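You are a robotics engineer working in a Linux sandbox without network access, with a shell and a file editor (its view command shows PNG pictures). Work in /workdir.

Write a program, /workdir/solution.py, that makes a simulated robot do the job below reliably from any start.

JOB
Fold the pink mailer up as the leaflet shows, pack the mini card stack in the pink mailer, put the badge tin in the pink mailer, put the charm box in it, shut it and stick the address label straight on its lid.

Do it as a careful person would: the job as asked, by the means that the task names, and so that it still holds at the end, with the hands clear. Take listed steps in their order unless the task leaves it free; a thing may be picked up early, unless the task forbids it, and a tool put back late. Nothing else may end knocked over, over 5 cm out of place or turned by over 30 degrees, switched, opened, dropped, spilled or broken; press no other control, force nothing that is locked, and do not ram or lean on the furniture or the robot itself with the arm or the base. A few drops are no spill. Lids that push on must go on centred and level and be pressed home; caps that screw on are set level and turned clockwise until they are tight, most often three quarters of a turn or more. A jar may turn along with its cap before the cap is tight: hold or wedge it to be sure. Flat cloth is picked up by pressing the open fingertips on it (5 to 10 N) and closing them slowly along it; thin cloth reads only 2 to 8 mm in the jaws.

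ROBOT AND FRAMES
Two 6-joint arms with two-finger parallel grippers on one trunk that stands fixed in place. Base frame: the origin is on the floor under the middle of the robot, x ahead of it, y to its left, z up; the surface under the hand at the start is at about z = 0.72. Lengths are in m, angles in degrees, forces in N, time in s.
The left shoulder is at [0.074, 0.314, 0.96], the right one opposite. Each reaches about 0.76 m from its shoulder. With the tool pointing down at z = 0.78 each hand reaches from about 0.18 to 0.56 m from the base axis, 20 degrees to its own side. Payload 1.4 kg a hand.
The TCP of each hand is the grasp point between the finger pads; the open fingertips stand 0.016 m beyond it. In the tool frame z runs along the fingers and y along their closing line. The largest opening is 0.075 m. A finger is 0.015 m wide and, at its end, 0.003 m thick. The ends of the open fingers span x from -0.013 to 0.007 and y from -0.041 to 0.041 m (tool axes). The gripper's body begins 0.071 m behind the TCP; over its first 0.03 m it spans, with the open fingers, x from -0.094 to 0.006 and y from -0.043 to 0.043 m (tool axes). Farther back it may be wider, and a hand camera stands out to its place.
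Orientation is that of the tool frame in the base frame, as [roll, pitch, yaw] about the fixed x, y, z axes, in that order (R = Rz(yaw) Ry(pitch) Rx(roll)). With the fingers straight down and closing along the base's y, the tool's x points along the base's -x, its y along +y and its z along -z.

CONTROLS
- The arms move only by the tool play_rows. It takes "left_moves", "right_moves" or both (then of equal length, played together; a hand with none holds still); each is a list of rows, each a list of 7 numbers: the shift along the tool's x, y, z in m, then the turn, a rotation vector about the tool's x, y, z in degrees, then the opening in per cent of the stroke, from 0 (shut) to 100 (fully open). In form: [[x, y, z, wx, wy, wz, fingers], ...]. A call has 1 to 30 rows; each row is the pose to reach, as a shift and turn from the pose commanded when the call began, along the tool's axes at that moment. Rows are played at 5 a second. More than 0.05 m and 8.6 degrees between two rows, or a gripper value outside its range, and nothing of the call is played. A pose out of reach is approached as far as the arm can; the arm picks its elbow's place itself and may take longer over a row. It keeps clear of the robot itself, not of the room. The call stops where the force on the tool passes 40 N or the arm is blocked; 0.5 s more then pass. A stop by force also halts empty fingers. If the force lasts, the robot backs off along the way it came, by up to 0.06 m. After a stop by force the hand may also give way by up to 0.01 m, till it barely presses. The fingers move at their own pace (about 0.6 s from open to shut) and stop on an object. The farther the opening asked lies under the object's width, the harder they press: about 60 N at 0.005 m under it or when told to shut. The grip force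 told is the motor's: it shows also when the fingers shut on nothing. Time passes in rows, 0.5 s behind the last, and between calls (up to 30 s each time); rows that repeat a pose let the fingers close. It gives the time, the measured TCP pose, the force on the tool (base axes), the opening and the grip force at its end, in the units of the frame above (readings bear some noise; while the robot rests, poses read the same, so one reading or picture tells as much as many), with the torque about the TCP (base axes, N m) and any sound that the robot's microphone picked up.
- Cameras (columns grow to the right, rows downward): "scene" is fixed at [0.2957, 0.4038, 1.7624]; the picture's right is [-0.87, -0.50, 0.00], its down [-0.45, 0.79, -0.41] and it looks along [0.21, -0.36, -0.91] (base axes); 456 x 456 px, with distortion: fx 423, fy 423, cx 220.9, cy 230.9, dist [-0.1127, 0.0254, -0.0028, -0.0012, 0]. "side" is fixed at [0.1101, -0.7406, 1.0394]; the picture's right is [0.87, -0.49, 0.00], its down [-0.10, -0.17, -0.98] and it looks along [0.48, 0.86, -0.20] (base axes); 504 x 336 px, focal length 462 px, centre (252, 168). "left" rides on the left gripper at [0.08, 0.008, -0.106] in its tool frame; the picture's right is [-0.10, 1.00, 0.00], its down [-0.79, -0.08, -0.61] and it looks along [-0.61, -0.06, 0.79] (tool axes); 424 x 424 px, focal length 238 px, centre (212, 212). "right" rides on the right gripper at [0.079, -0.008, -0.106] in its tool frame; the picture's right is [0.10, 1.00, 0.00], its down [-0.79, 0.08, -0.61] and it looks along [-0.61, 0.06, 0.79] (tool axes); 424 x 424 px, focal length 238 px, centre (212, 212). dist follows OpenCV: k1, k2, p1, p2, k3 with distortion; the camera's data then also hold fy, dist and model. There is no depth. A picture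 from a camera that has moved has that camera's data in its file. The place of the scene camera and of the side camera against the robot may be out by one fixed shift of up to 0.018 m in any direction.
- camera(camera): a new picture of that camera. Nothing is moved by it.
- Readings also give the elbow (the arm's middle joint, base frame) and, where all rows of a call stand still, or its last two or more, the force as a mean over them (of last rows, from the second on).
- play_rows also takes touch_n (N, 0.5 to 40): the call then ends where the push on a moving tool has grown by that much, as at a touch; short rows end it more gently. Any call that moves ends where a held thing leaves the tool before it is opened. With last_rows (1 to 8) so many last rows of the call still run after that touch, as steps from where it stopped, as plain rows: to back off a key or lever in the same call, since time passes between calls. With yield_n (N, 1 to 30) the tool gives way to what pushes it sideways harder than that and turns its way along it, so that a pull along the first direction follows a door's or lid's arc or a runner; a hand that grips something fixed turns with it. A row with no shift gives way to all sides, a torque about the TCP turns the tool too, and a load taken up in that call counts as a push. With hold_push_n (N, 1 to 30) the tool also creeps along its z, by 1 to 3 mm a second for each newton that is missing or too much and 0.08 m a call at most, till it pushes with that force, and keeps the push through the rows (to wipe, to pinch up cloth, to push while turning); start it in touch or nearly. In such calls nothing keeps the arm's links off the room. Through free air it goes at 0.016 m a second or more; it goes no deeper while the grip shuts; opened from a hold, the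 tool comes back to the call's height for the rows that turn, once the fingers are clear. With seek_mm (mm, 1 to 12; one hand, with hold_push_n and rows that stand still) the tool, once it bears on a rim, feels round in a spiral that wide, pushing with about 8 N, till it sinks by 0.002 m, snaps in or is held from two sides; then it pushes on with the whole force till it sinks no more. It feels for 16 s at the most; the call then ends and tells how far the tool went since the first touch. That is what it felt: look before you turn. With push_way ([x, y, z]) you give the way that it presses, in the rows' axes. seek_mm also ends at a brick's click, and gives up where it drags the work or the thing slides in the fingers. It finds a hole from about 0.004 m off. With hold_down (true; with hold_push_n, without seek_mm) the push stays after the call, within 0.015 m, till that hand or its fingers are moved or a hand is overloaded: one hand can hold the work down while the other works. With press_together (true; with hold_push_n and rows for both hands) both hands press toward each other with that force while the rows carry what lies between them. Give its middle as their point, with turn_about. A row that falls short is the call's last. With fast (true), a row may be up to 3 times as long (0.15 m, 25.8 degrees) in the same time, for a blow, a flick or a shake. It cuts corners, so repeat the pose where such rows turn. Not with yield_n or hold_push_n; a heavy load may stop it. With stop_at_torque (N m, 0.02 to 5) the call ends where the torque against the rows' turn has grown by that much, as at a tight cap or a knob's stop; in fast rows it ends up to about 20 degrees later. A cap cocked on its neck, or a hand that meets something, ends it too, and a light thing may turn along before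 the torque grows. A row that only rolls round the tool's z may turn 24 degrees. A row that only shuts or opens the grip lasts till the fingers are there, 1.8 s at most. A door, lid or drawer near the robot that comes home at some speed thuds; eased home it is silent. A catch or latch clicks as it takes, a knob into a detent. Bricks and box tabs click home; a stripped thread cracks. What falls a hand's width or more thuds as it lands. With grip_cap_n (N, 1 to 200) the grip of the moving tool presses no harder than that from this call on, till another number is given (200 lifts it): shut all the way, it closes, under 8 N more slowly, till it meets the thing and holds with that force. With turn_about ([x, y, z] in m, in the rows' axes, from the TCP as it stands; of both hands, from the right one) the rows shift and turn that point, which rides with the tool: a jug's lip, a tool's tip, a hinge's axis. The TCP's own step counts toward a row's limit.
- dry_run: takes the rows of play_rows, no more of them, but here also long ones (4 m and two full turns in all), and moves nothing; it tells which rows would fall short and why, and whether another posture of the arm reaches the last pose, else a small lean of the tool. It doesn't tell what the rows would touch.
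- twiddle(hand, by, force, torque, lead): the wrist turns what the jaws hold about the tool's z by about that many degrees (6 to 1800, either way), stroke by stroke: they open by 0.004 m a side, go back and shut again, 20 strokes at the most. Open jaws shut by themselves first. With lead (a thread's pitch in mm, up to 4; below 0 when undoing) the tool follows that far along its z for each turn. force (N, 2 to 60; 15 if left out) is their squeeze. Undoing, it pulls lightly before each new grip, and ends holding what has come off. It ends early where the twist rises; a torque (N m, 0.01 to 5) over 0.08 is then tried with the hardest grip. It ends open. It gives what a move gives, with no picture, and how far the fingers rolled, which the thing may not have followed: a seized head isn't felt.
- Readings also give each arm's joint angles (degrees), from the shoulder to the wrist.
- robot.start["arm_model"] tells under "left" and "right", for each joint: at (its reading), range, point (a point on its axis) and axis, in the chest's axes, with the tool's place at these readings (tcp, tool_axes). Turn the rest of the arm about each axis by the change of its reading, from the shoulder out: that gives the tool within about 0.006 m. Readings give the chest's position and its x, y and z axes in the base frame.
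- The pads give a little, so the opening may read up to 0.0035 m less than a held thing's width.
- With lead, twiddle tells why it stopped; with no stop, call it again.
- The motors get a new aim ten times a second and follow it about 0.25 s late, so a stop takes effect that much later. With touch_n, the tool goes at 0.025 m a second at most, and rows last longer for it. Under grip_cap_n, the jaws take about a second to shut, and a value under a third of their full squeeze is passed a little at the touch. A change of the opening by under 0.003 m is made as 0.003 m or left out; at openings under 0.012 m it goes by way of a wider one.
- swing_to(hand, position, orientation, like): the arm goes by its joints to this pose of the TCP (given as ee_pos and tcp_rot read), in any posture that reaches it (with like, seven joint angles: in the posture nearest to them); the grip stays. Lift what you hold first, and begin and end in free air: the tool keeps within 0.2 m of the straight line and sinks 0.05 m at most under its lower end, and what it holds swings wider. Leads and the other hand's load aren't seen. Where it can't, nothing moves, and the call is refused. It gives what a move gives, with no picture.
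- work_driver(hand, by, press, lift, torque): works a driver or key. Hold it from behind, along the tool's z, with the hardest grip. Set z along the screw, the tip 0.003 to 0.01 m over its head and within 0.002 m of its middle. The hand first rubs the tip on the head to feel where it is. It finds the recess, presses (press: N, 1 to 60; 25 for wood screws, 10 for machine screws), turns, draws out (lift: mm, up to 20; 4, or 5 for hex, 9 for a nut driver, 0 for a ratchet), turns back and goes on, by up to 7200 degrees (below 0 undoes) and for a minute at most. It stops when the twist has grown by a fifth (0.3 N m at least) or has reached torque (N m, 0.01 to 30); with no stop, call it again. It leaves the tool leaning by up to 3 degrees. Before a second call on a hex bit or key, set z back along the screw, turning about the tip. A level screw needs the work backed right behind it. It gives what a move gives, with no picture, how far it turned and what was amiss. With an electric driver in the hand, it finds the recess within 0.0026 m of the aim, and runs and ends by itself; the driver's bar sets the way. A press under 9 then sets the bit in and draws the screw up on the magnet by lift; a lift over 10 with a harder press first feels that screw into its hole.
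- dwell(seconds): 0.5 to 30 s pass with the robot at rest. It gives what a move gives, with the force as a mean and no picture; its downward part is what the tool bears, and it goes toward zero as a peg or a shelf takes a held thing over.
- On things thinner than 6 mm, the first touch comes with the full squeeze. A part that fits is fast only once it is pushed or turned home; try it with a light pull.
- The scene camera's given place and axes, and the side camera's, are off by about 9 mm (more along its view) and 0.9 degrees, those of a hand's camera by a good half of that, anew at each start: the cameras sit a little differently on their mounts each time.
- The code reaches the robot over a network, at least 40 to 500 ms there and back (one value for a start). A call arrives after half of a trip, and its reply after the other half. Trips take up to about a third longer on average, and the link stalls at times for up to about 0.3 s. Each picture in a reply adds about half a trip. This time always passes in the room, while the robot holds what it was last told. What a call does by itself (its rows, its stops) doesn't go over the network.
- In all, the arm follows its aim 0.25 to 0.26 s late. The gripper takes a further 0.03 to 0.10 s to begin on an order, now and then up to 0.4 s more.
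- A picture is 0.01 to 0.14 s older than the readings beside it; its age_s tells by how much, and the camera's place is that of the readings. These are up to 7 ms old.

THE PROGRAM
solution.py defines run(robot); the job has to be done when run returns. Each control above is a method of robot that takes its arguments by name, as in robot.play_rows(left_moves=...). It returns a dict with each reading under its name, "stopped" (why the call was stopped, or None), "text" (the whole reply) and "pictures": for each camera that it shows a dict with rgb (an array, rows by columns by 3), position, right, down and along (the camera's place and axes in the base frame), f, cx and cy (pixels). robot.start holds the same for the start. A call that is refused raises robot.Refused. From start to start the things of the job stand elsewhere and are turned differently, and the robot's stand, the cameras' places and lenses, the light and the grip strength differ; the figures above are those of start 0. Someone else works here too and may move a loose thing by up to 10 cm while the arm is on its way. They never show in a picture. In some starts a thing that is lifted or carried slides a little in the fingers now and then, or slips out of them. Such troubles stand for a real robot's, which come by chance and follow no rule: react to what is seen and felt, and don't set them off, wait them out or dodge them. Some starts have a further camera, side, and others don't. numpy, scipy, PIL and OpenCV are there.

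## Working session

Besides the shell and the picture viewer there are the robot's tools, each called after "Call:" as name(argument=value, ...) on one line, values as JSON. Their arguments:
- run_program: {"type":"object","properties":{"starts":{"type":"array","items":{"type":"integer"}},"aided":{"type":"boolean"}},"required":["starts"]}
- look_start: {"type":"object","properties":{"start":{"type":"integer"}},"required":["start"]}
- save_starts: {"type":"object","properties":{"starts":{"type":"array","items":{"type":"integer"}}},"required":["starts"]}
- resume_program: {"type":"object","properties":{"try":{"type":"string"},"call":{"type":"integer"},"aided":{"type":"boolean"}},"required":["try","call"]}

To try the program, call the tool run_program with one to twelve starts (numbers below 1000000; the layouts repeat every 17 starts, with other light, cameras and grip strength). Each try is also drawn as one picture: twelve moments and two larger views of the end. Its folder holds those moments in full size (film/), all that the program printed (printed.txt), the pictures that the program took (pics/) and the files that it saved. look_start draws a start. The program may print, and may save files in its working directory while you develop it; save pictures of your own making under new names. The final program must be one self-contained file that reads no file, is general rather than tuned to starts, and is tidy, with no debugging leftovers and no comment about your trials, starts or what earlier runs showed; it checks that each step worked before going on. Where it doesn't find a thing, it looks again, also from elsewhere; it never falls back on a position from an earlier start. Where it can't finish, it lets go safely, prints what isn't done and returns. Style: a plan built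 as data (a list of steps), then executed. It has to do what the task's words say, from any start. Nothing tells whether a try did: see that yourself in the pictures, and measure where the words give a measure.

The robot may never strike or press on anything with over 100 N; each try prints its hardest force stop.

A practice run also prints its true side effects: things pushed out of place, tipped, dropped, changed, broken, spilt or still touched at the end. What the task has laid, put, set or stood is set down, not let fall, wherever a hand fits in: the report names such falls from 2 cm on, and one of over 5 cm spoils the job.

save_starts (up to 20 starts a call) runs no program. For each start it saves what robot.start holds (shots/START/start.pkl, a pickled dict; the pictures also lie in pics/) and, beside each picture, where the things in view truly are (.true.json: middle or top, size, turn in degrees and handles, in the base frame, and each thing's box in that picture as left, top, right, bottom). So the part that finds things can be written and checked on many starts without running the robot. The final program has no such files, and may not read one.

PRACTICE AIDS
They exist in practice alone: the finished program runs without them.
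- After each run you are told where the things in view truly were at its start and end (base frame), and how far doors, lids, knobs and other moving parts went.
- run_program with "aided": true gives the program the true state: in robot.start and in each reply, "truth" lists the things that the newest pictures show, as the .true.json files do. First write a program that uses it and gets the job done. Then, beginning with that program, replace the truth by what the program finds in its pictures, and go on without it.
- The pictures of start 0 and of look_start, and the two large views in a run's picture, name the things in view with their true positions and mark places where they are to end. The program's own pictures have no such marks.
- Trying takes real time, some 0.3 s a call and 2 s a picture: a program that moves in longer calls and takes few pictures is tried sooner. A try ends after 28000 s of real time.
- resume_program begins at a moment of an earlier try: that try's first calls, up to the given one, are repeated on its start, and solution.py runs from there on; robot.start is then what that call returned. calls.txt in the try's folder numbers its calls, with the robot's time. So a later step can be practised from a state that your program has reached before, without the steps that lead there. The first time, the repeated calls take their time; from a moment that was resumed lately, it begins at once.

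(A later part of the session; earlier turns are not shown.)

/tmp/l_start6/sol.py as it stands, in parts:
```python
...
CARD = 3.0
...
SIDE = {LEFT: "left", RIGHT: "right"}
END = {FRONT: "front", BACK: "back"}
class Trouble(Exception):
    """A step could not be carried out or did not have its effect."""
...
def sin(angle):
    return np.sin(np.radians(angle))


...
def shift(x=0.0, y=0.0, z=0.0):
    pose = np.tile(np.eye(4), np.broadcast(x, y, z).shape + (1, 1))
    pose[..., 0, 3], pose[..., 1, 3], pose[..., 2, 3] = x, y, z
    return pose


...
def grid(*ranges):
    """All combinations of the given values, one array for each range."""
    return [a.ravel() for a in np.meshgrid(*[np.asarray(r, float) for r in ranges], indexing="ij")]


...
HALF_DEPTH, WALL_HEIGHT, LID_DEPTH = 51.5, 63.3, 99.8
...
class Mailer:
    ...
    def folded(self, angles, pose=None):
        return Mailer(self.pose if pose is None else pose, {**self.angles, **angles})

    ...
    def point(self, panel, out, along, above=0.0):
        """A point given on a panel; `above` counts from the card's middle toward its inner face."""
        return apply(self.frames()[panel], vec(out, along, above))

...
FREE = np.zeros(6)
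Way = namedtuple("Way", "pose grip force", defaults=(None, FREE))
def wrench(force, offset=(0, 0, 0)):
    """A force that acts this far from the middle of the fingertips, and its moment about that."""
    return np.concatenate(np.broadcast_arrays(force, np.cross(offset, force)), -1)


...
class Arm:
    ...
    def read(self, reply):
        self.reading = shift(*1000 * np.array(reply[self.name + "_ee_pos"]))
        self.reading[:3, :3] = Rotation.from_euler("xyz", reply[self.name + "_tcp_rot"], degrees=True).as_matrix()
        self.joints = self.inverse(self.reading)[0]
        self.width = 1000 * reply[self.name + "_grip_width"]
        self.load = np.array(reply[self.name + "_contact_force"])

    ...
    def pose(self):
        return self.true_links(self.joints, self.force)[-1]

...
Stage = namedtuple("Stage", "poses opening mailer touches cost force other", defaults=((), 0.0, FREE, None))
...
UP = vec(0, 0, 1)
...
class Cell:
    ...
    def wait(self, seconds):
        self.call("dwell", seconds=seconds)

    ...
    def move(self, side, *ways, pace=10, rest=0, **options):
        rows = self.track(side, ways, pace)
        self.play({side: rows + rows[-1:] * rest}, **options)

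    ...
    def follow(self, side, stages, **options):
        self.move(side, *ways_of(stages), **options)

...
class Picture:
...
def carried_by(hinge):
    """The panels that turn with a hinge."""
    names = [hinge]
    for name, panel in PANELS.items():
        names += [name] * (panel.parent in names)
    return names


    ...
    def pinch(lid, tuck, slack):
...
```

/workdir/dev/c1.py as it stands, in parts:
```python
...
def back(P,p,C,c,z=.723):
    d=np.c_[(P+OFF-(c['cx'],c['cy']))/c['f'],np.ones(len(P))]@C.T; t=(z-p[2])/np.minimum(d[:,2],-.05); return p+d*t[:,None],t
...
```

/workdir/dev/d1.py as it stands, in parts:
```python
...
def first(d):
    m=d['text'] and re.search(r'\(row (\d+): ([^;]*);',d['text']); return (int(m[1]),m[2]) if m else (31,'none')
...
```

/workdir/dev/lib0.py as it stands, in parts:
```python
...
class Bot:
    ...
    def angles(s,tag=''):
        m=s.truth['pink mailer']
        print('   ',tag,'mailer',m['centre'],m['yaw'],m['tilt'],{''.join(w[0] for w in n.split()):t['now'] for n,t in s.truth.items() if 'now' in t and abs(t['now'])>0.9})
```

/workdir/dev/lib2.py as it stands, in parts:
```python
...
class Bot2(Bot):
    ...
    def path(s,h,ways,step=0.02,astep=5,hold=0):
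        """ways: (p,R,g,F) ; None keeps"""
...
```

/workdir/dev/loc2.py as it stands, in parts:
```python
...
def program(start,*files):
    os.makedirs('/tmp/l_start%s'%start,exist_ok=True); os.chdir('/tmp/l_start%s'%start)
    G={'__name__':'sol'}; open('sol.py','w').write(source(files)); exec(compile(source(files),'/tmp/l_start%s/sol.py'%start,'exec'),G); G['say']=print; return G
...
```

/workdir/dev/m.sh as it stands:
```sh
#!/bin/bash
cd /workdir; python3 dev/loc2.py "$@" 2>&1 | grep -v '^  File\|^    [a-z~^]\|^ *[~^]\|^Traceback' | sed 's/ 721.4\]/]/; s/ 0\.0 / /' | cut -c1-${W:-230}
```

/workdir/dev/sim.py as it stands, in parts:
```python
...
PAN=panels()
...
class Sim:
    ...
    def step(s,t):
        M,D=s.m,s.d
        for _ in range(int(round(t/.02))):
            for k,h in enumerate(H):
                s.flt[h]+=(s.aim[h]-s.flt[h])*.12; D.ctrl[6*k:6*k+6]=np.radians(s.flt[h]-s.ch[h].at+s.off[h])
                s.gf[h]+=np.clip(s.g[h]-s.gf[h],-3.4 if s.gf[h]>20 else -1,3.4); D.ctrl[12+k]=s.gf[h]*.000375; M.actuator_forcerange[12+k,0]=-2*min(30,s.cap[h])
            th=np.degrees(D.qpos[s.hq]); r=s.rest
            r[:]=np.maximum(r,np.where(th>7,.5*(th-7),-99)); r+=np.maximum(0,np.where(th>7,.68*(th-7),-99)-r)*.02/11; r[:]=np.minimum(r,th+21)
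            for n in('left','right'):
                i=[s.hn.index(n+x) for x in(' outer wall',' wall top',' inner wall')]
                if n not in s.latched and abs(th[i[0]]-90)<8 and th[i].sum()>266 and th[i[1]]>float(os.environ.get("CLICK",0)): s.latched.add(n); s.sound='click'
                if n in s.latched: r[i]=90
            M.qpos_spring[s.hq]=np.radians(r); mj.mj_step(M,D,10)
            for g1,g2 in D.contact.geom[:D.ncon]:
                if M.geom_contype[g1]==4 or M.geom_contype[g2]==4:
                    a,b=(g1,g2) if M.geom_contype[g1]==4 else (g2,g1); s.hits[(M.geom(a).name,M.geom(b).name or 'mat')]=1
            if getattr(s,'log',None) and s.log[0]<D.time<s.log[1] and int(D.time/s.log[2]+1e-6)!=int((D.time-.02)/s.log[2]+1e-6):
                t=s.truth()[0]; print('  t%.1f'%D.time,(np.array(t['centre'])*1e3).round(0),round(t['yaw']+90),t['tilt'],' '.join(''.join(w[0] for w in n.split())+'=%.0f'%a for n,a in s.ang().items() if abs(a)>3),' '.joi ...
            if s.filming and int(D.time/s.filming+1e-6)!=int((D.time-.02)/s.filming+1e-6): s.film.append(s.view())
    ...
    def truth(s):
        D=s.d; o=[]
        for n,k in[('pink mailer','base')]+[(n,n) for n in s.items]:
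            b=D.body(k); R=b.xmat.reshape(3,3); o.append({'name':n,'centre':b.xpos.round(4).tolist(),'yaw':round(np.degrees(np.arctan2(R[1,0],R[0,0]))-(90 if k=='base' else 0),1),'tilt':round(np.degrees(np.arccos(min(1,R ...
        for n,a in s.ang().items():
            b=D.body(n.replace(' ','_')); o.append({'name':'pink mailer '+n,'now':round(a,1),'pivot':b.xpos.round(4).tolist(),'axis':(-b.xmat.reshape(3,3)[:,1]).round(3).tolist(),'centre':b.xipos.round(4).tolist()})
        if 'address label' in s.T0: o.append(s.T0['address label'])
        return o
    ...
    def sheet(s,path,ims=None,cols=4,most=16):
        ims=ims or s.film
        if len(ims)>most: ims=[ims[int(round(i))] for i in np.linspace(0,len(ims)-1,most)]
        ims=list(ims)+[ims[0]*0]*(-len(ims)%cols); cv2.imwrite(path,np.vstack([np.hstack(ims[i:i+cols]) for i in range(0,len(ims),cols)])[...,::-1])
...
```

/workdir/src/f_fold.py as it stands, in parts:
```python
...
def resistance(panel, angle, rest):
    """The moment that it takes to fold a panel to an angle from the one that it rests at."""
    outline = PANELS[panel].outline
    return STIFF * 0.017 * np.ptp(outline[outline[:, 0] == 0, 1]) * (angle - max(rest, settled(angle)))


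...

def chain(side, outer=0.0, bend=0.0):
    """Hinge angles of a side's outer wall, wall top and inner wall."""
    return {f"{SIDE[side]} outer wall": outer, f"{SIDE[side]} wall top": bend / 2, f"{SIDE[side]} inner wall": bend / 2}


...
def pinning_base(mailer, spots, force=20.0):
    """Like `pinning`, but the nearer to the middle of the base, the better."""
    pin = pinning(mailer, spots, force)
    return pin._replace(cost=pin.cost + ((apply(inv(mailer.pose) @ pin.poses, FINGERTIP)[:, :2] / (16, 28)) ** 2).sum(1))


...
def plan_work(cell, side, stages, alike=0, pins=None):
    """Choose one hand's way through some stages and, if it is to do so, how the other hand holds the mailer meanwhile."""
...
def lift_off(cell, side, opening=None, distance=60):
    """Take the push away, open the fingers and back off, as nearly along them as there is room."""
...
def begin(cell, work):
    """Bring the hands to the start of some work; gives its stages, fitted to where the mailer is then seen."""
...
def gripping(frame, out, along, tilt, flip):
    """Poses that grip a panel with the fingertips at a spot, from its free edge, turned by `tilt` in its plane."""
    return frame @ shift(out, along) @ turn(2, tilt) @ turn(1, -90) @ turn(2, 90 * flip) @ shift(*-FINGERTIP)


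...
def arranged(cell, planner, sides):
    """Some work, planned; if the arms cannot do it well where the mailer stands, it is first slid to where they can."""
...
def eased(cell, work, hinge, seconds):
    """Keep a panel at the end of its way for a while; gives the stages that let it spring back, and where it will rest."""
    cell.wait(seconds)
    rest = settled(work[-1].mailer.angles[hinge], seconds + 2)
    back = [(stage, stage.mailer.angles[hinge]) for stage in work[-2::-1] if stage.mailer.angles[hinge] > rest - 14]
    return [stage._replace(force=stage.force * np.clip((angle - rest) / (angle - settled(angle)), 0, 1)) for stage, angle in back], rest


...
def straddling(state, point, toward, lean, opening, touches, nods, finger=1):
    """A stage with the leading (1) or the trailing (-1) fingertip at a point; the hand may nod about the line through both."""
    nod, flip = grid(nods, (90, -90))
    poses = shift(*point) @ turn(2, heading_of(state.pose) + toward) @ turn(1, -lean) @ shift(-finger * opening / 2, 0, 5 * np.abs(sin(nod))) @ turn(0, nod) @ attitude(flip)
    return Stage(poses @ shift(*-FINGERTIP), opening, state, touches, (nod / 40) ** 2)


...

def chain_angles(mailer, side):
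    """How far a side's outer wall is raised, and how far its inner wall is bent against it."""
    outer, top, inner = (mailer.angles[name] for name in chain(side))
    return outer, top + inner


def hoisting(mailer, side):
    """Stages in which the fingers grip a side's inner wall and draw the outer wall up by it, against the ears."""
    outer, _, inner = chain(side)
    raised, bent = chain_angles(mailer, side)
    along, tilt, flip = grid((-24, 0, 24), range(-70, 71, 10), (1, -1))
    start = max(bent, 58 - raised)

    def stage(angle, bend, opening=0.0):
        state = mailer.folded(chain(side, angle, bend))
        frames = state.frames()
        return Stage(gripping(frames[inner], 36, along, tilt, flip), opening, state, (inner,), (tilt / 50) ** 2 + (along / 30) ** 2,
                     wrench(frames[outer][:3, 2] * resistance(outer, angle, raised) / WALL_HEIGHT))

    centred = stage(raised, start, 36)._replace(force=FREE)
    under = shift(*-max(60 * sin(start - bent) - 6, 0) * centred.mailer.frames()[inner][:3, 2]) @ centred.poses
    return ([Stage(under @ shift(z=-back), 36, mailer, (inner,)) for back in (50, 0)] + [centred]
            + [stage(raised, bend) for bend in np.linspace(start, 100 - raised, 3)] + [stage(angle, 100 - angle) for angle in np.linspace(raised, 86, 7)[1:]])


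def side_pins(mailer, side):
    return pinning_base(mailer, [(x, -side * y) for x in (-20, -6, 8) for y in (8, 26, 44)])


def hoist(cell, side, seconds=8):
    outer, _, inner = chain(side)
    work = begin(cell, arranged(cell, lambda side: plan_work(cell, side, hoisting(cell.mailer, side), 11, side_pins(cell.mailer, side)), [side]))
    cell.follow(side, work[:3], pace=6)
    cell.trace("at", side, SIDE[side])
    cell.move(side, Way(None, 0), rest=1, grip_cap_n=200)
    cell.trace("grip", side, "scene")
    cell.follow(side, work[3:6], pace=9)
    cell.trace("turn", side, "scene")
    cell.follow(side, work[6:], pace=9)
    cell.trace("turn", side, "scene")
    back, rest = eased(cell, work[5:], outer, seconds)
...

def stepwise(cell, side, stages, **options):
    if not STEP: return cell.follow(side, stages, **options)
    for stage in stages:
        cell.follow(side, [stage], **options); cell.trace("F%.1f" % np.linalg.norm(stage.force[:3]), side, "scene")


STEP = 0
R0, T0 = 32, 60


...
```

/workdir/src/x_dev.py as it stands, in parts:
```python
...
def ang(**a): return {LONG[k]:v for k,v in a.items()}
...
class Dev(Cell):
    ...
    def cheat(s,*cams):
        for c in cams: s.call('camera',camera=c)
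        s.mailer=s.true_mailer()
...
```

```bash
cd /workdir; sed -n 53,119p dev/sim.py | cut -c1-330
```

```text
        def body(n):
            par,(u,v),tn,poly,L=PAN[n]; k=n.replace(' ','_')
            g=mesh(k,[(a/1e3,b/1e3,z) for a,b in poly for z in(-T/2,T/2)])
            kids=''.join(body(c) for c in PAN if PAN[c][0]==n)
            geo=f'<geom name="{k}" class="card" type="mesh" mesh="{g}"/>'
            if len(poly)==4 and 'inner' not in n: geo=f'<geom name="{k}" class="card" type="box" pos="{(poly[0][0]+poly[1][0])/2e3} 0 0" size="{(poly[1][0]-poly[0][0])/2e3} {poly[2][1]/1e3} {T/2}"/>'
            if par is None: return f'<body name="{k}" pos="{x} {y} {0.72+T/2}" euler="0 0 {az}" gravcomp="{1-1/HEAVY}"><freejoint name="box"/>{geo}{kids}</body>'
            K=0.0017*57.3*L/100
            return f'<body name="{k}" pos="{u/1e3} {v/1e3} 0" euler="0 0 {tn}" gravcomp="{1-1/HEAVY}"><joint name="{k}" axis="0 -1 0" range="-30 174" stiffness="{K}" damping="{K*0.04}" frictionloss="{K/57.3}" armature="1e-5" solreffriction="0.004 1" solimpfriction="0.99 0.999 0.001"/>{geo}{kids}</body>'
        arms=''; act=''; eq=''
        for h in H:
            ch=s.ch[h]; caps=hands_model(ch,h); o=''; prev=np.zeros(3)
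            for i in range(6):
                o+=f'<body name="{h}{i}" pos="{f(ch.pt[i]-prev)}" gravcomp="1"><inertial pos="{f((ch.pt[min(i+1,5)]-ch.pt[i])/2)}" mass="{[.2,1.3,.9,.45,.35,.4][i]}" diaginertia=".002 .002 .002"/><joint name="{h}{i}" axis="{f(ch.ax[i])}" armature="{.032 if i<3 else .004}" frictionloss="{KP[i]*np.radians(DEAD[i])}" solimpfriction
                for j,(k,a,b,r) in enumerate(caps):
                    if k==i: o+=f'<geom name="{h}_cap{j}" class="arm" type="capsule" fromto="{f(a-ch.pt[i])} {f(b-ch.pt[i])}" size="{r}"/>'
                prev=ch.pt[i]; act+=f'<position joint="{h}{i}" kp="{KP[i]}" kv="{KV[i]}"/>'
            o+=f'<body name="{h}_tool" pos="{f(ch.tcp-prev)}" quat="{quat(ch.R0)}" gravcomp="1"><inertial pos="-.04 0 -.08" mass=".1" diaginertia="1e-4 1e-4 1e-4"/><geom name="{h}_rail" class="arm" type="mesh" mesh="{mesh(h+"rail",[(a,b,c) for a in(-.094,.006) for b in(-.043,.043) for c in(-.054,-.084)])}"/>'
            for sg in(1,-1):
                o+=f'<body name="{h}_f{sg}" gravcomp="1"><inertial pos="0 0 -.03" mass=".07" diaginertia="5e-5 5e-5 5e-5"/><joint name="{h}_f{sg}" type="slide" axis="0 {sg} 0" range="0 .0375" armature=".5"/>'+''.join(f'<geom name="{h}_f{sg}_{j}" class="arm" type="mesh" mesh="{mesh(f"{h}f{sg}{j}",v)}"/>' for j,v in enumerate(fing
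            arms+=o+'</body>'*7
            eq+=f'<joint joint1="{h}_f1" joint2="{h}_f-1" solref=".004 1" solimp=".99 .999 .001"/>'
        for h in H: act+=f'<position name="{h}g" joint="{h}_f1" kp="48000" kv="400" forcerange="-120 120"/>'
        room='<geom name="table" class="room" type="box" pos=".65 0 .7" size=".6 .9 .02" rgba=".72 .6 .42 1"/><geom name="beam" class="room" type="box" pos=".055 0 .85" size=".11 .4 .025" rgba=".2 .2 .2 1"/>'
        if 'address label' in TR:
            l=TR['address label']; room+=f'<body pos="{f(l["centre"][:2])} .757" euler="0 0 {l["yaw"]+90}"><geom name="feeder" class="room" type="box" pos=".044 0 0" size=".06 .059 .037" rgba=".2 .22 .25 1"/><geom name="label" contype="0" conaffinity="0" class="room" type="box" pos="0 0 .038" size=".039 .027 .0005" rgba="1 1 1 1
        s.items=[]
        for n,c in(('mini card stack','.9 .9 .85'),('badge tin','.9 .75 .1'),('charm box','.4 .2 .6')):
            if items and n in TR:
                t=TR[n]; z=np.array(t['size'])/2; s.items.append(n)
                g=f'type="cylinder" size="{z[0]} {z[2]}"' if 'tin' in n else f'type="box" size="{f(z)}"'
                room+=f'<geom class="room" type="box" pos="{f(t["centre"][:2])} .723" euler="0 0 {t["yaw"]}" size=".055 .05 .003" rgba=".15 .25 .45 1"/><body name="{n}" pos="{f(t["centre"])}" euler="0 0 {t["yaw"]}"><freejoint/><geom name="{n}" {g} mass=".04" contype="2" conaffinity="7" friction="{mu_card}" rgba="{c} 1"/></body>'
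        ex=''.join(f'<exclude body1="{a}" body2="{b}"/>' for a,b in[('back_wall','left_lid_wing'),('back_wall','right_lid_wing'),('left_outer_wall','left_inner_wall'),('right_outer_wall','right_inner_wall')])
        xml=f'''<mujoco><option timestep="{DT}" integrator="implicitfast" cone="elliptic" impratio="20"><flag multiccd="enable"/></option>
        <default><geom solref="{SOLREF} 1" solimp=".99 .999 .0003" condim="3"/>
        <default class="card"><geom density="{110*HEAVY}" contype="2" conaffinity="7" friction="{mu_card}" rgba=".88 .6 .7 1"/></default>
        <default class="room"><geom contype="1" conaffinity="6" friction="{mu_table}"/></default>
        <default class="arm"><geom contype="4" conaffinity="3" friction="{mu_finger} .005" condim="4" mass="0" rgba=".15 .15 .16 1"/></default></default>
        <worldbody>{room}{body('base')}{arms}</worldbody><asset>{''.join(meshes)}</asset><contact>{ex}</contact><equality>{eq}</equality><actuator>{act}</actuator></mujoco>'''
        s.m=M=mj.MjModel.from_xml_string(xml); s.d=D=mj.MjData(M)
        for n in PAN: M.body_invweight0[M.body(n.replace(' ','_')).id]*=STIFF
        s.hn=[n for n in PAN if n!='base']; s.hq=np.array([M.joint(n.replace(' ','_')).qposadr[0] for n in s.hn]); s.rest=np.zeros(len(s.hn))
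        s.qa={h:np.array([M.joint(f'{h}{i}').qposadr[0] for i in range(6)]) for h in H}
        s.off={h:s.rng.normal(size=6)*err*A(.3,.4,.6,1.2,1.2,1.5) for h in H}
        s.aim={h:s.ch[h].at.copy() for h in H}; s.flt={h:s.aim[h].copy() for h in H}; s.cmd={h:s.ch[h].fk(s.aim[h]) for h in H}; s.g={h:100. for h in H}; s.gf=dict(s.g); s.cap={h:60 for h in H}
        for h in H:
            D.qpos[s.qa[h]]=np.radians(s.off[h])
            for sg in(1,-1): D.joint(f'{h}_f{sg}').qpos=.0375
        s.latched=set(); s.hits={}; s.n=0; s.film=[]; s.filming=0; s.near={}; s.verbose=True; s.polys=None
        s.cams={c:{k:v for k,v in S['pictures'][c].items() if k!='rgb'} for c in('scene','side') if c in S['pictures']}
        s.step(0.1); s.start=s.reply(); s.start['arm_model']=S['arm_model']; s.start['pictures']={h:s.cam(h,False) for h in H}; s.render=True
    # state
    def snap(s): return pickle.dumps(({k:getattr(s,k) for k in('rest','aim','flt','cmd','g','gf','cap','latched','n')},s.d.qpos.copy(),s.d.qvel.copy(),s.d.time))
    def load(s,b):
        k,q,v,t=pickle.loads(b); s.__dict__.update(k); s.d.qpos[:]=q; s.d.qvel[:]=v; s.d.time=t; s.m.qpos_spring[s.hq]=np.radians(s.rest); mj.mj_forward(s.m,s.d); s.step(.02); s.start=s.reply(); s.start['arm_model']=s.S0['arm_model']
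    def set(s,**a):
        for n,v in a.items():
            i=[''.join(w[0] for w in x.split()) for x in s.hn].index(n); s.rest[i]=v; s.d.qpos[s.hq[i]]=np.radians(v)
        s.m.qpos_spring[s.hq]=np.radians(s.rest); mj.mj_forward(s.m,s.d)
    def q(s,h): return np.degrees(s.d.qpos[s.qa[h]])+s.ch[h].at-s.off[h]
    def ang(s): return dict(zip(s.hn,np.degrees(s.d.qpos[s.hq])))
    def step(s,t):
        M,D=s.m,s.d
        for _ in range(int(round(t/.02))):
            for k,h in enumerate(H):
                s.flt[h]+=(s.aim[h]-s.flt[h])*.12; D.ctrl[6*k:6*k+6]=np.radians(s.flt[h]-s.ch[h].at+s.off[h])
                s.gf[h]+=np.clip(s.g[h]-s.gf[h],-3.4 if s.gf[h]>20 else -1,3.4); D.ctrl[12+k]=s.gf[h]*.000375; M.actuator_forcerange[12+k,0]=-2*min(30,s.cap[h])
```

```bash
cd /workdir
python3 - <<'E'
s=open('dev/sim.py').read()
s=s.replace("""s.rest=np.zeros(len(s.hn))
""","""s.rest=np.zeros(len(s.hn)); s.mx=np.full(len(s.hn),7.); s.My=np.array([PAN[n][4] for n in s.hn])*1e-3*float(os.environ.get('MY',1)); s.hj=np.array([M.joint(n.replace(' ','_')).id for n in s.hn])
        M.dof_frictionloss[M.jnt_dofadr[s.hj]]=.1*s.My; M.dof_damping[M.jnt_dofadr[s.hj]]=.06*s.My; s.peak=float(os.environ.get('PEAK',.15))
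""")
s=s.replace("""            i=[''.join(w[0] for w in x.split()) for x in s.hn].index(n); s.rest[i]=v; s.d.qpos[s.hq[i]]=np.radians(v)""",
"""            v,m=v if isinstance(v,tuple) else (v,max(v/.62+7,7) if v>3 else 7); i=[''.join(w[0] for w in x.split()) for x in s.hn].index(n); s.mx[i]=m; s.rest[i]=v-.1*(m-.45*(m-7))*(v>3); s.d.qpos[s.hq[i]]=np.radians(v)""")
s=s.replace("""            r[:]=np.maximum(r,np.where(th>7,.5*(th-7),-99)); r+=np.maximum(0,np.where(th>7,.68*(th-7),-99)-r)*.02/11; r[:]=np.minimum(r,th+21)
""","""            s.mx=np.maximum(s.mx,th); gap=s.mx-.45*(s.mx-7); k=.9*s.My*np.interp(s.mx,(7,10.5,16,40,180),(.68,1,1+s.peak,1,1.05))/gap
            r[:]=np.maximum(r,np.where(th>7,th-gap,-99)); r+=np.maximum(0,np.where(th>7,th-.68*gap,-99)-r)*.02/12; r[:]=np.minimum(r,th+np.maximum(.3*gap,8))
            M.jnt_stiffness[s.hj]=k*57.3
""")
s=s.replace("('rest','aim'","('rest','mx','aim'")
s=s.replace("""and th[i].sum()>266 and th[i[1]]>float(os.environ.get("CLICK",0))""","""and th[i].sum()>266 and abs(th[i[1]]-90)<float(os.environ.get("CLICK",14))""")
s=s.replace("if n in s.latched: r[i]=90","if n in s.latched: r[i]=90; M.jnt_stiffness[s.hj[i]]=s.My[i]*10")
open('dev/sim.py','w').write(s)
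E
grep -n "^PAN\|PAN=" dev/sim.py | head -3; W=200 dev/m.sh 6 x_dev.py y4.py film=30 "pose=(.4,-.056,6.6)" mu_table=.45 mu_finger=.7 "G={'SET':dict(fw=72,bw=67,llw=10,rfe=84,rbe=80,lfe=83,lbe=81,low=(44,82),liw=(45,87),lwt=(1,11))}" 2>&1 | sed -E 's/\| \[[^]]*\]//; s/ llw.*//; s/lag \[[^]]*\]//; s/tip.*F/F/' | grep -v thread | tail -n 30
```

```text
34:PAN=panels()
#7 t19 in F[12.5  1.9 -4. ] w0.0   6.6 fw=67 bw=61 lfe=79 lbe=77 low=41 lwt=1.0 liw=40
#9 t22 held F[10.8  0.2 -2.4] w0.0   6.6 fw=66 bw=92 lfe=78 lbe=88 low=41 lwt=1.0 liw=40
#12 t29 BW  6.6 fw=66 bw=62 lfe=77 lbe=79 low=40 lwt=1.0 liw=40
#17 t49 in F[-2.6 -3.7  7.6] w-0.0   6.6 fw=65 bw=59 lfe=76 lbe=75 low=39 lwt=1.0 liw=40
#19 t52 held F[-6.9 -3.2  5.6] w-0.0   6.6 fw=92 bw=59 lfe=88 lbe=75 low=39 lwt=1.0 liw=40
#22 t58 FW  6.6 fw=69 bw=58 lfe=81 lbe=74 low=39 lwt=1.0 liw=40
#28 t78 roll F[ 1.2 -0.2  4.2] w68.0   6.6 fw=66 bw=58 lfe=80 lbe=78 low=71 lwt=7.1 liw=74
#29 t80 roll F[-6.1  6.   4.8] w35.0   6.6 fw=65 bw=57 lfe=89 lbe=90 low=90 lwt=10 liw=86
#30 t81 roll F[-4.6  7.4  4.3] w33.1   6.6 fw=65 bw=57 lfe=96 lbe=95 low=93 lwt=14 liw=112
#32 t83 roll F[-4.   5.1  3.6] w36.0   6.6 fw=65 bw=57 lfe=88 lbe=88 low=87 lwt=14 liw=124
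#33 t84 deeper F[ 1.1 -1.   5. ] w36.0   6.6 fw=65 bw=57 lfe=89 lbe=89 low=89 lwt=15 liw=130
#34 t86 pinch14 F[0.6 0.9 6.3] w17.3   6.6 fw=65 bw=58 lfe=90 lbe=90 low=90 lwt=40 liw=127
#35 t88 pinch60 F[0.9 3.8 5.2] w8.9   6.7 fw=65 bw=59 l=-0.5 lfe=90 lbe=90 low=90 lwt=56 liw=123
#36 t90 down F[ 0.7  4.2 18.8] w8.8   6.8 fw=65 bw=60 lfe=90 lbe=90 low=90 lwt=56 liw=123
#38 t93 rock+ F[ 4.6 -7.7  0.8] w14.7   6.8 fw=65 bw=60 lfe=89 lbe=89 low=90 lwt=46 liw=125
#40 t96 rock- F[-4.8 12.2  3.4] w15.6   6.8 fw=65 bw=60 lfe=90 lbe=90 low=90 lwt=57 liw=122
#42 t99 pinch18 F[ 6.1 -2.6  0.3] w8.8   6.8 fw=65 bw=60 lfe=90 lbe=90 low=90 lwt=55 liw=125
#43 t101 down F[ 4.5 -2.2 15.4] w8.8   6.8 fw=65 bw=60 lfe=90 lbe=90 low=90 lwt=55 liw=124
#45 t104 rock+ F[ 4.8 -6.1  1. ] w15.2   6.8 fw=65 bw=60 lfe=89 lbe=89 low=90 lwt=49 liw=122
#47 t107 rock- F[-5.  11.5  2.6] w16.2   6.8 fw=65 bw=60 lfe=90 lbe=90 low=90 lwt=58 liw=122
#50 t111 held F[ 4.6 -3.8  6.6] w8.9   6.8 fw=65 bw=60 lfe=90 lbe=90 low=90 lwt=56 liw=124
#53 t120 shove F[-7.7 -4.4  4.1] w-0.1   11.3 0.5 fw=66 bw=60 lfe=90 lbe=90 low=90 lwt=56 liw=124
#54 t123 left F[ 5.6  4.1 -6.5] w0.0   7.5 0.5 fw=66 bw=60 lfe=90 lbe=90 low=90 lwt=57 liw=123
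#55 t124 open F[ 1.  -0.9 -1.8] w26.1   6.9 fw=66 bw=60 lfe=89 lbe=89 low=89 lwt=50 liw=111
#58 t133 end  27.6 62.7 fw=66 bw=56 l=-0.5 lfe=88 lbe=88 low=88 lwt=47 liw=110
near {'d': 0.004, 'who': ('left_rail', 'right_rail'), 'call': 33} hits [('lf-1_1', 'front_wall'), ('lf-1_1', 'left_inner_wall'), ('lf1_1', 'left_outer_wall'), ('lrail', 'left_lid_wing')]
```

```bash
cd /workdir; cp src/f_fold.py dev/f_fold_047.py; python3 - <<'E'
s=open('src/f_fold.py').read()
s=s.replace('''def chain(side, outer=0.0, bend=0.0):
    """Hinge angles of a side's outer wall, wall top and inner wall."""
    return {f"{SIDE[side]} outer wall": outer, f"{SIDE[side]} wall top": bend / 2, f"{SIDE[side]} inner wall": bend / 2}
''','''def chain(side, outer=0.0, top=0.0, inner=0.0):
    """Hinge angles of a side's outer wall, wall top and inner wall."""
    return {f"{SIDE[side]} outer wall": outer, f"{SIDE[side]} wall top": top, f"{SIDE[side]} inner wall": inner}
''')
a=s.index('def chain_angles'); b=s.index('def stepwise')
s=s[:a]+'''def chain_angles(mailer, side):
    return [mailer.angles[name] for name in chain(side)]


def hoisting(mailer, side):
    """Stages in which the fingers grip a side's inner wall and draw the outer wall up by it, against the ears."""
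    outer, _, inner = chain(side)
    raised, top, bent = chain_angles(mailer, side)
    along, tilt, flip = grid((-24, 0, 24), range(-70, 71, 10), (1, -1))
    start = max(bent, 58 - raised - top)

    def stage(angle, bend, opening=0.0):
        state = mailer.folded(chain(side, angle, top, bend))
        frames = state.frames()
        return Stage(gripping(frames[inner], 36, along, tilt, flip), opening, state, (inner,), (tilt / 50) ** 2 + (along / 30) ** 2,
                     wrench(frames[outer][:3, 2] * resistance(outer, angle, raised) / WALL_HEIGHT))

    centred = stage(raised, start, 36)._replace(force=FREE)
    under = shift(*-max(60 * sin(start - bent) - 6, 0) * centred.mailer.frames()[inner][:3, 2]) @ centred.poses
    return ([Stage(under @ shift(z=-back), 36, mailer, (inner,)) for back in (50, 0)] + [centred]
            + [stage(angle, min(start, 104 - top - angle)) for angle in np.linspace(raised, 88, 8)])


def side_pins(mailer, side):
    return pinning_base(mailer, [(x, -side * y) for x in (-20, -6, 8) for y in (8, 26, 44)])


def hoist(cell, side, seconds=6):
    outer, _, inner = chain(side)
    work = begin(cell, arranged(cell, lambda side: plan_work(cell, side, hoisting(cell.mailer, side), 10, side_pins(cell.mailer, side)), [side]))
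    cell.follow(side, work[:3], pace=6)
    cell.trace("at", side, SIDE[side])
    cell.move(side, Way(None, 0), rest=1, grip_cap_n=200)
    cell.trace("grip", side, "scene")
    cell.follow(side, work[3:], pace=9)
    cell.trace("turn", side, "scene")
    back, rest = eased(cell, work[3:], outer, seconds)
    cell.follow(side, back[:-2], pace=12)
    cell.mailer = cell.mailer.folded(chain(side, rest, 0, 28))
    lift_off(cell, side, 40)
    lift_off(cell, -side)
    look(cell, side, [[chain(side, angle, 0, bend) for angle in range(0, 80, 6) for bend in range(10, 60, 8)]])


ROLL = ((90, 10, 45, 12, 28, 36, 5, 2), (90, 35, 45, 12, 28, 30, 6, 3), (90, 65, 45, 14, 25, 25, 4, 4), (90, 90, 45, 18, 18, 23, 0, 6),
        (90, 105, 50, 26, 10, 20, 0, 8), (90, 104, 66, 36, 4, 15, 0, 8), (90, 97, 83, 40, 0, 10, 0, 6))


def rolling(mailer, side):
    """Stages in which one finger pushes a side's inner wall over the ears, the other gets behind the outer wall, and both pinch.

    The finger starts close to the wall top and slides toward the free edge, so that the wall top takes its share of the fold.
    """
    outer, _, inner = chain(side)
    raised, top, bent = chain_angles(mailer, side)
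    touches = carried_by(outer) + [f"{SIDE[side]} {end} ear" for end in END.values()]

    def stage(angle, top, bend, out, lean, opening, inward, down):
        state = mailer.folded(chain(side, angle, top, bend))
        poses = straddling(state, state.point(inner, out, side * 16, -CARD / 2), -side * 90, lean, opening, touches, range(-52, 53, 4))
        return poses._replace(force=wrench(-side * inward * mailer.pose[:3, 1] - down * UP))

    push = [stage(raised + share * (90 - raised), top, bent + 8 * share, 14, np.clip(105 - raised - top - bent, 28, 40), 12 + 24 * share, 2 * share, 0)
            for share in (0, 0.35, 0.7, 1)]
    clear = shift(*-14 * mailer.frames()[inner][:3, 2]) @ push[0].poses
    return [Stage(clear @ shift(z=-back), 12, mailer) for back in (50, 0)] + push + [stage(*values) for values in ROLL]


def roll_in(cell, side):
    work = begin(cell, arranged(cell, lambda side: plan_work(cell, side, rolling(cell.mailer, side), 2, side_pins(cell.mailer, side)), [side]))
    cell.sounds = []
    cell.follow(side, work[:2], pace=9)
    cell.trace("in", side, SIDE[side])
    cell.follow(side, work[2:6], pace=8)
    cell.trace("roll", side, "scene")
    for stage in work[6:]:
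        cell.follow(side, [stage], pace=4, grip_cap_n=200)
        cell.trace("roll", side, "scene")
    for squeeze in (15, 60):
        if not cell.sounds:
            cell.move(side, Way(None, 0, work[-1].force), rest=5, grip_cap_n=squeeze)
            cell.trace("pinch", side, "scene")
    cell.mailer = work[-1].mailer
    cell.move(side, Way(None), Way(None, 26), rest=1, grip_cap_n=200)
    cell.trace("open", side, SIDE[side])
    lift_off(cell, side)
    lift_off(cell, -side)
    if not cell.sounds:
        raise Trouble(f"the {SIDE[side]} wall has not clicked home")


'''+s[b:]
s=s.replace("R0, T0 = 32, 60\n","")
open('src/f_fold.py','w').write(s)
E
cat > dev/r2.py <<'E'
"""r2.py case... ; case = python dict args: mu,peak,my,dy,dz,W,ch,G,hoist"""
import sys,os,io,contextlib,re; sys.path.insert(0,os.path.dirname(os.path.abspath(__file__)))
from multiprocessing import Pool
def one(case):
    k=dict(mu=.7,peak=.15,my=1,dy=0,dz=0,W=(93,92),ch=((44,82),(1,11),(24,50)),G={},hoist=0,side=1,film=0,pose=(.4,-.056,6.6),log=None); k.update(eval('dict(%s)'%case))
    os.environ.update(PEAK=str(k['peak']),MY=str(k['my']))
    from loc2 import Sim,program,np
    s=Sim(6,pose=k['pose'],mu_table=.45,mu_finger=k['mu']); G=program('6','x_dev.py'); G.update(k['G']); s.filming=k['film']; s.log=k['log']
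    G['say']=lambda *a: None; c=G['CELL']=G['Dev'](s); c.begin(); c.station=G['SQUARE']; side=k['side']; p='lr'[side<0]
    ch=((0,7),(0,7),(20,48)) if k['hoist'] else k['ch']
    s.set(fw=(k['W'][0],140),bw=(k['W'][1],140),rfe=88,rbe=88,lfe=88,lbe=88,llw=10,**dict(zip((p+'ow',p+'wt',p+'iw'),ch))); c.wait(1); c.cheat()
    def look(c,*a,**kw): c.cheat(); c.mailer=c.mailer.folded({},c.mailer.pose@G['shift'](0,side*k['dy'],k['dz'])) if c.arms[-side].force.any() else c.mailer
    G['look']=look; o=[]; S=G['SIDE'][side]
    def trace(tag,*a):
        A=s.ang(); o.append('/'.join('%.0f'%A[S+x] for x in(' outer wall',' wall top',' inner wall'))+('*' if c.sounds else '')+(' e%.0f'%e if (e:=max(A[S+' front ear'],A[S+' back ear']))>95 else ''))
    c.trace=trace; A=s.ang(); o.append('W%.0f,%.0f'%(A['front wall'],A['back wall']))
    try:
        if k['hoist']: G['hoist'](c,side); o.append('|')
        G['roll_in'](c,side)
    except G['Trouble'] as e: o.append(str(e)[:50])
    A=s.ang(); t=s.truth()[0]; o.append('W%.0f,%.0f mv%.0f'%(A['front wall'],A['back wall'],1000*np.hypot(t['centre'][0]-k['pose'][0],t['centre'][1]-k['pose'][1])))
    if s.film: s.sheet('/workdir/v/a.png')
    return f'{case:28s} '+' '.join(o)
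if __name__=='__main__':
    with Pool(2) as p:
        for r in p.imap(one,sys.argv[1:]): print(r,flush=True)
E
time python3 dev/r2.py "" "hoist=1" "peak=.5" "mu=.3" "dz=4" "dz=-4" "dy=4" "dy=-4" 2>&1 | tail -20
```

```text
                             W92,92 40/1/21 90/4/28 90/13/44 90/30/47 90/33/52 87/83/59 89/93/72 89/91/82 89/90/90* 89/90/90* W84,85 mv27
hoist=1                      W92,92 the arms cannot get at the work W92,92 mv0
peak=.5                      W92,92 40/1/21 90/4/28 90/12/45 90/15/62 91/14/76 88/12/129 90/16/139 90/43/129 90/52/126 90/54/126 90/55/125 89/48/120 the left wall has not clicked home W86,85 mv27
mu=.3                        W92,92 40/1/21 90/4/28 90/12/47 90/19/52 91/22/58 91/29/60 91/40/62 a move ended early (force on left) W86,85 mv27
dz=4                         W92,92 40/1/21 90/4/27 90/10/43 90/22/49 91/24/51 91/27/62 91/34/68 91/39/81 a move ended early (force on left) W86,85 mv27
dz=-4                        W92,92 40/1/21 90/5/29 90/18/43 90/37/45 90/43/51 88/93/53 89/94/73 89/90/84 89/90/91* 89/89/90* W84,85 mv27
dy=4                         W92,92 40/1/21 89/4/26 90/10/42 90/27/46 90/31/52 87/77/64 88/87/79 89/87/87 89/89/92* 89/89/90* W84,85 mv27
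dy=-4                        W92,92 40/1/21 90/6/32 90/15/47 90/24/50 91/26/60 89/65/78 88/70/95 89/73/101 90/73/107 90/72/108 90/71/109 89/66/99 the left wall has not clicked home W84,85 mv27
   [sim #16] row 2 {'left': [-16.7, 12.8, 34.6, -0.8, -0.8, 0.1], 'right': [-3.3, -3.7, 25.6, 0.4, -0.2, 0.1]} {('table', 'base'): np.float64(51.1), ('table', 'right_outer_wall'): np.float64(6.1), ('base', 'right_f1_0'): np.float64(23.5), ('left_outer_wall', 'left_front_ear'): np.float64(2.9), ('left_outer_wall', 'left_back_ear'): np.float64(2.1), ('left_outer_wall', 'left_f1_0'): np.float64(26.5), ('left_wall_top', 'left_f1_0'): np.float64(4.0), ('left_inner_wall', 'left_f-1_0'): np.float64(8.5)}
   [sim #17] row 0 {'left': [-17.1, 12.8, 34.3, -0.9, -0.8, 0.0], 'right': [-3.3, -3.7, 25.6, 0.4, -0.2, 0.1]} {('table', 'base'): np.float64(51.4), ('table', 'right_outer_wall'): np.float64(5.9), ('base', 'right_f1_0'): np.float64(23.6), ('left_outer_wall', 'left_front_ear'): np.float64(2.0), ('left_outer_wall', 'left_f1_0'): np.float64(33.0), ('left_wall_top', 'left_f1_0'): np.float64(20.7), ('left_inner_wall', 'left_f-1_0'): np.float64(13.7)}
real	3m6.964s
user	5m51.413s
sys	0m0.347s
```

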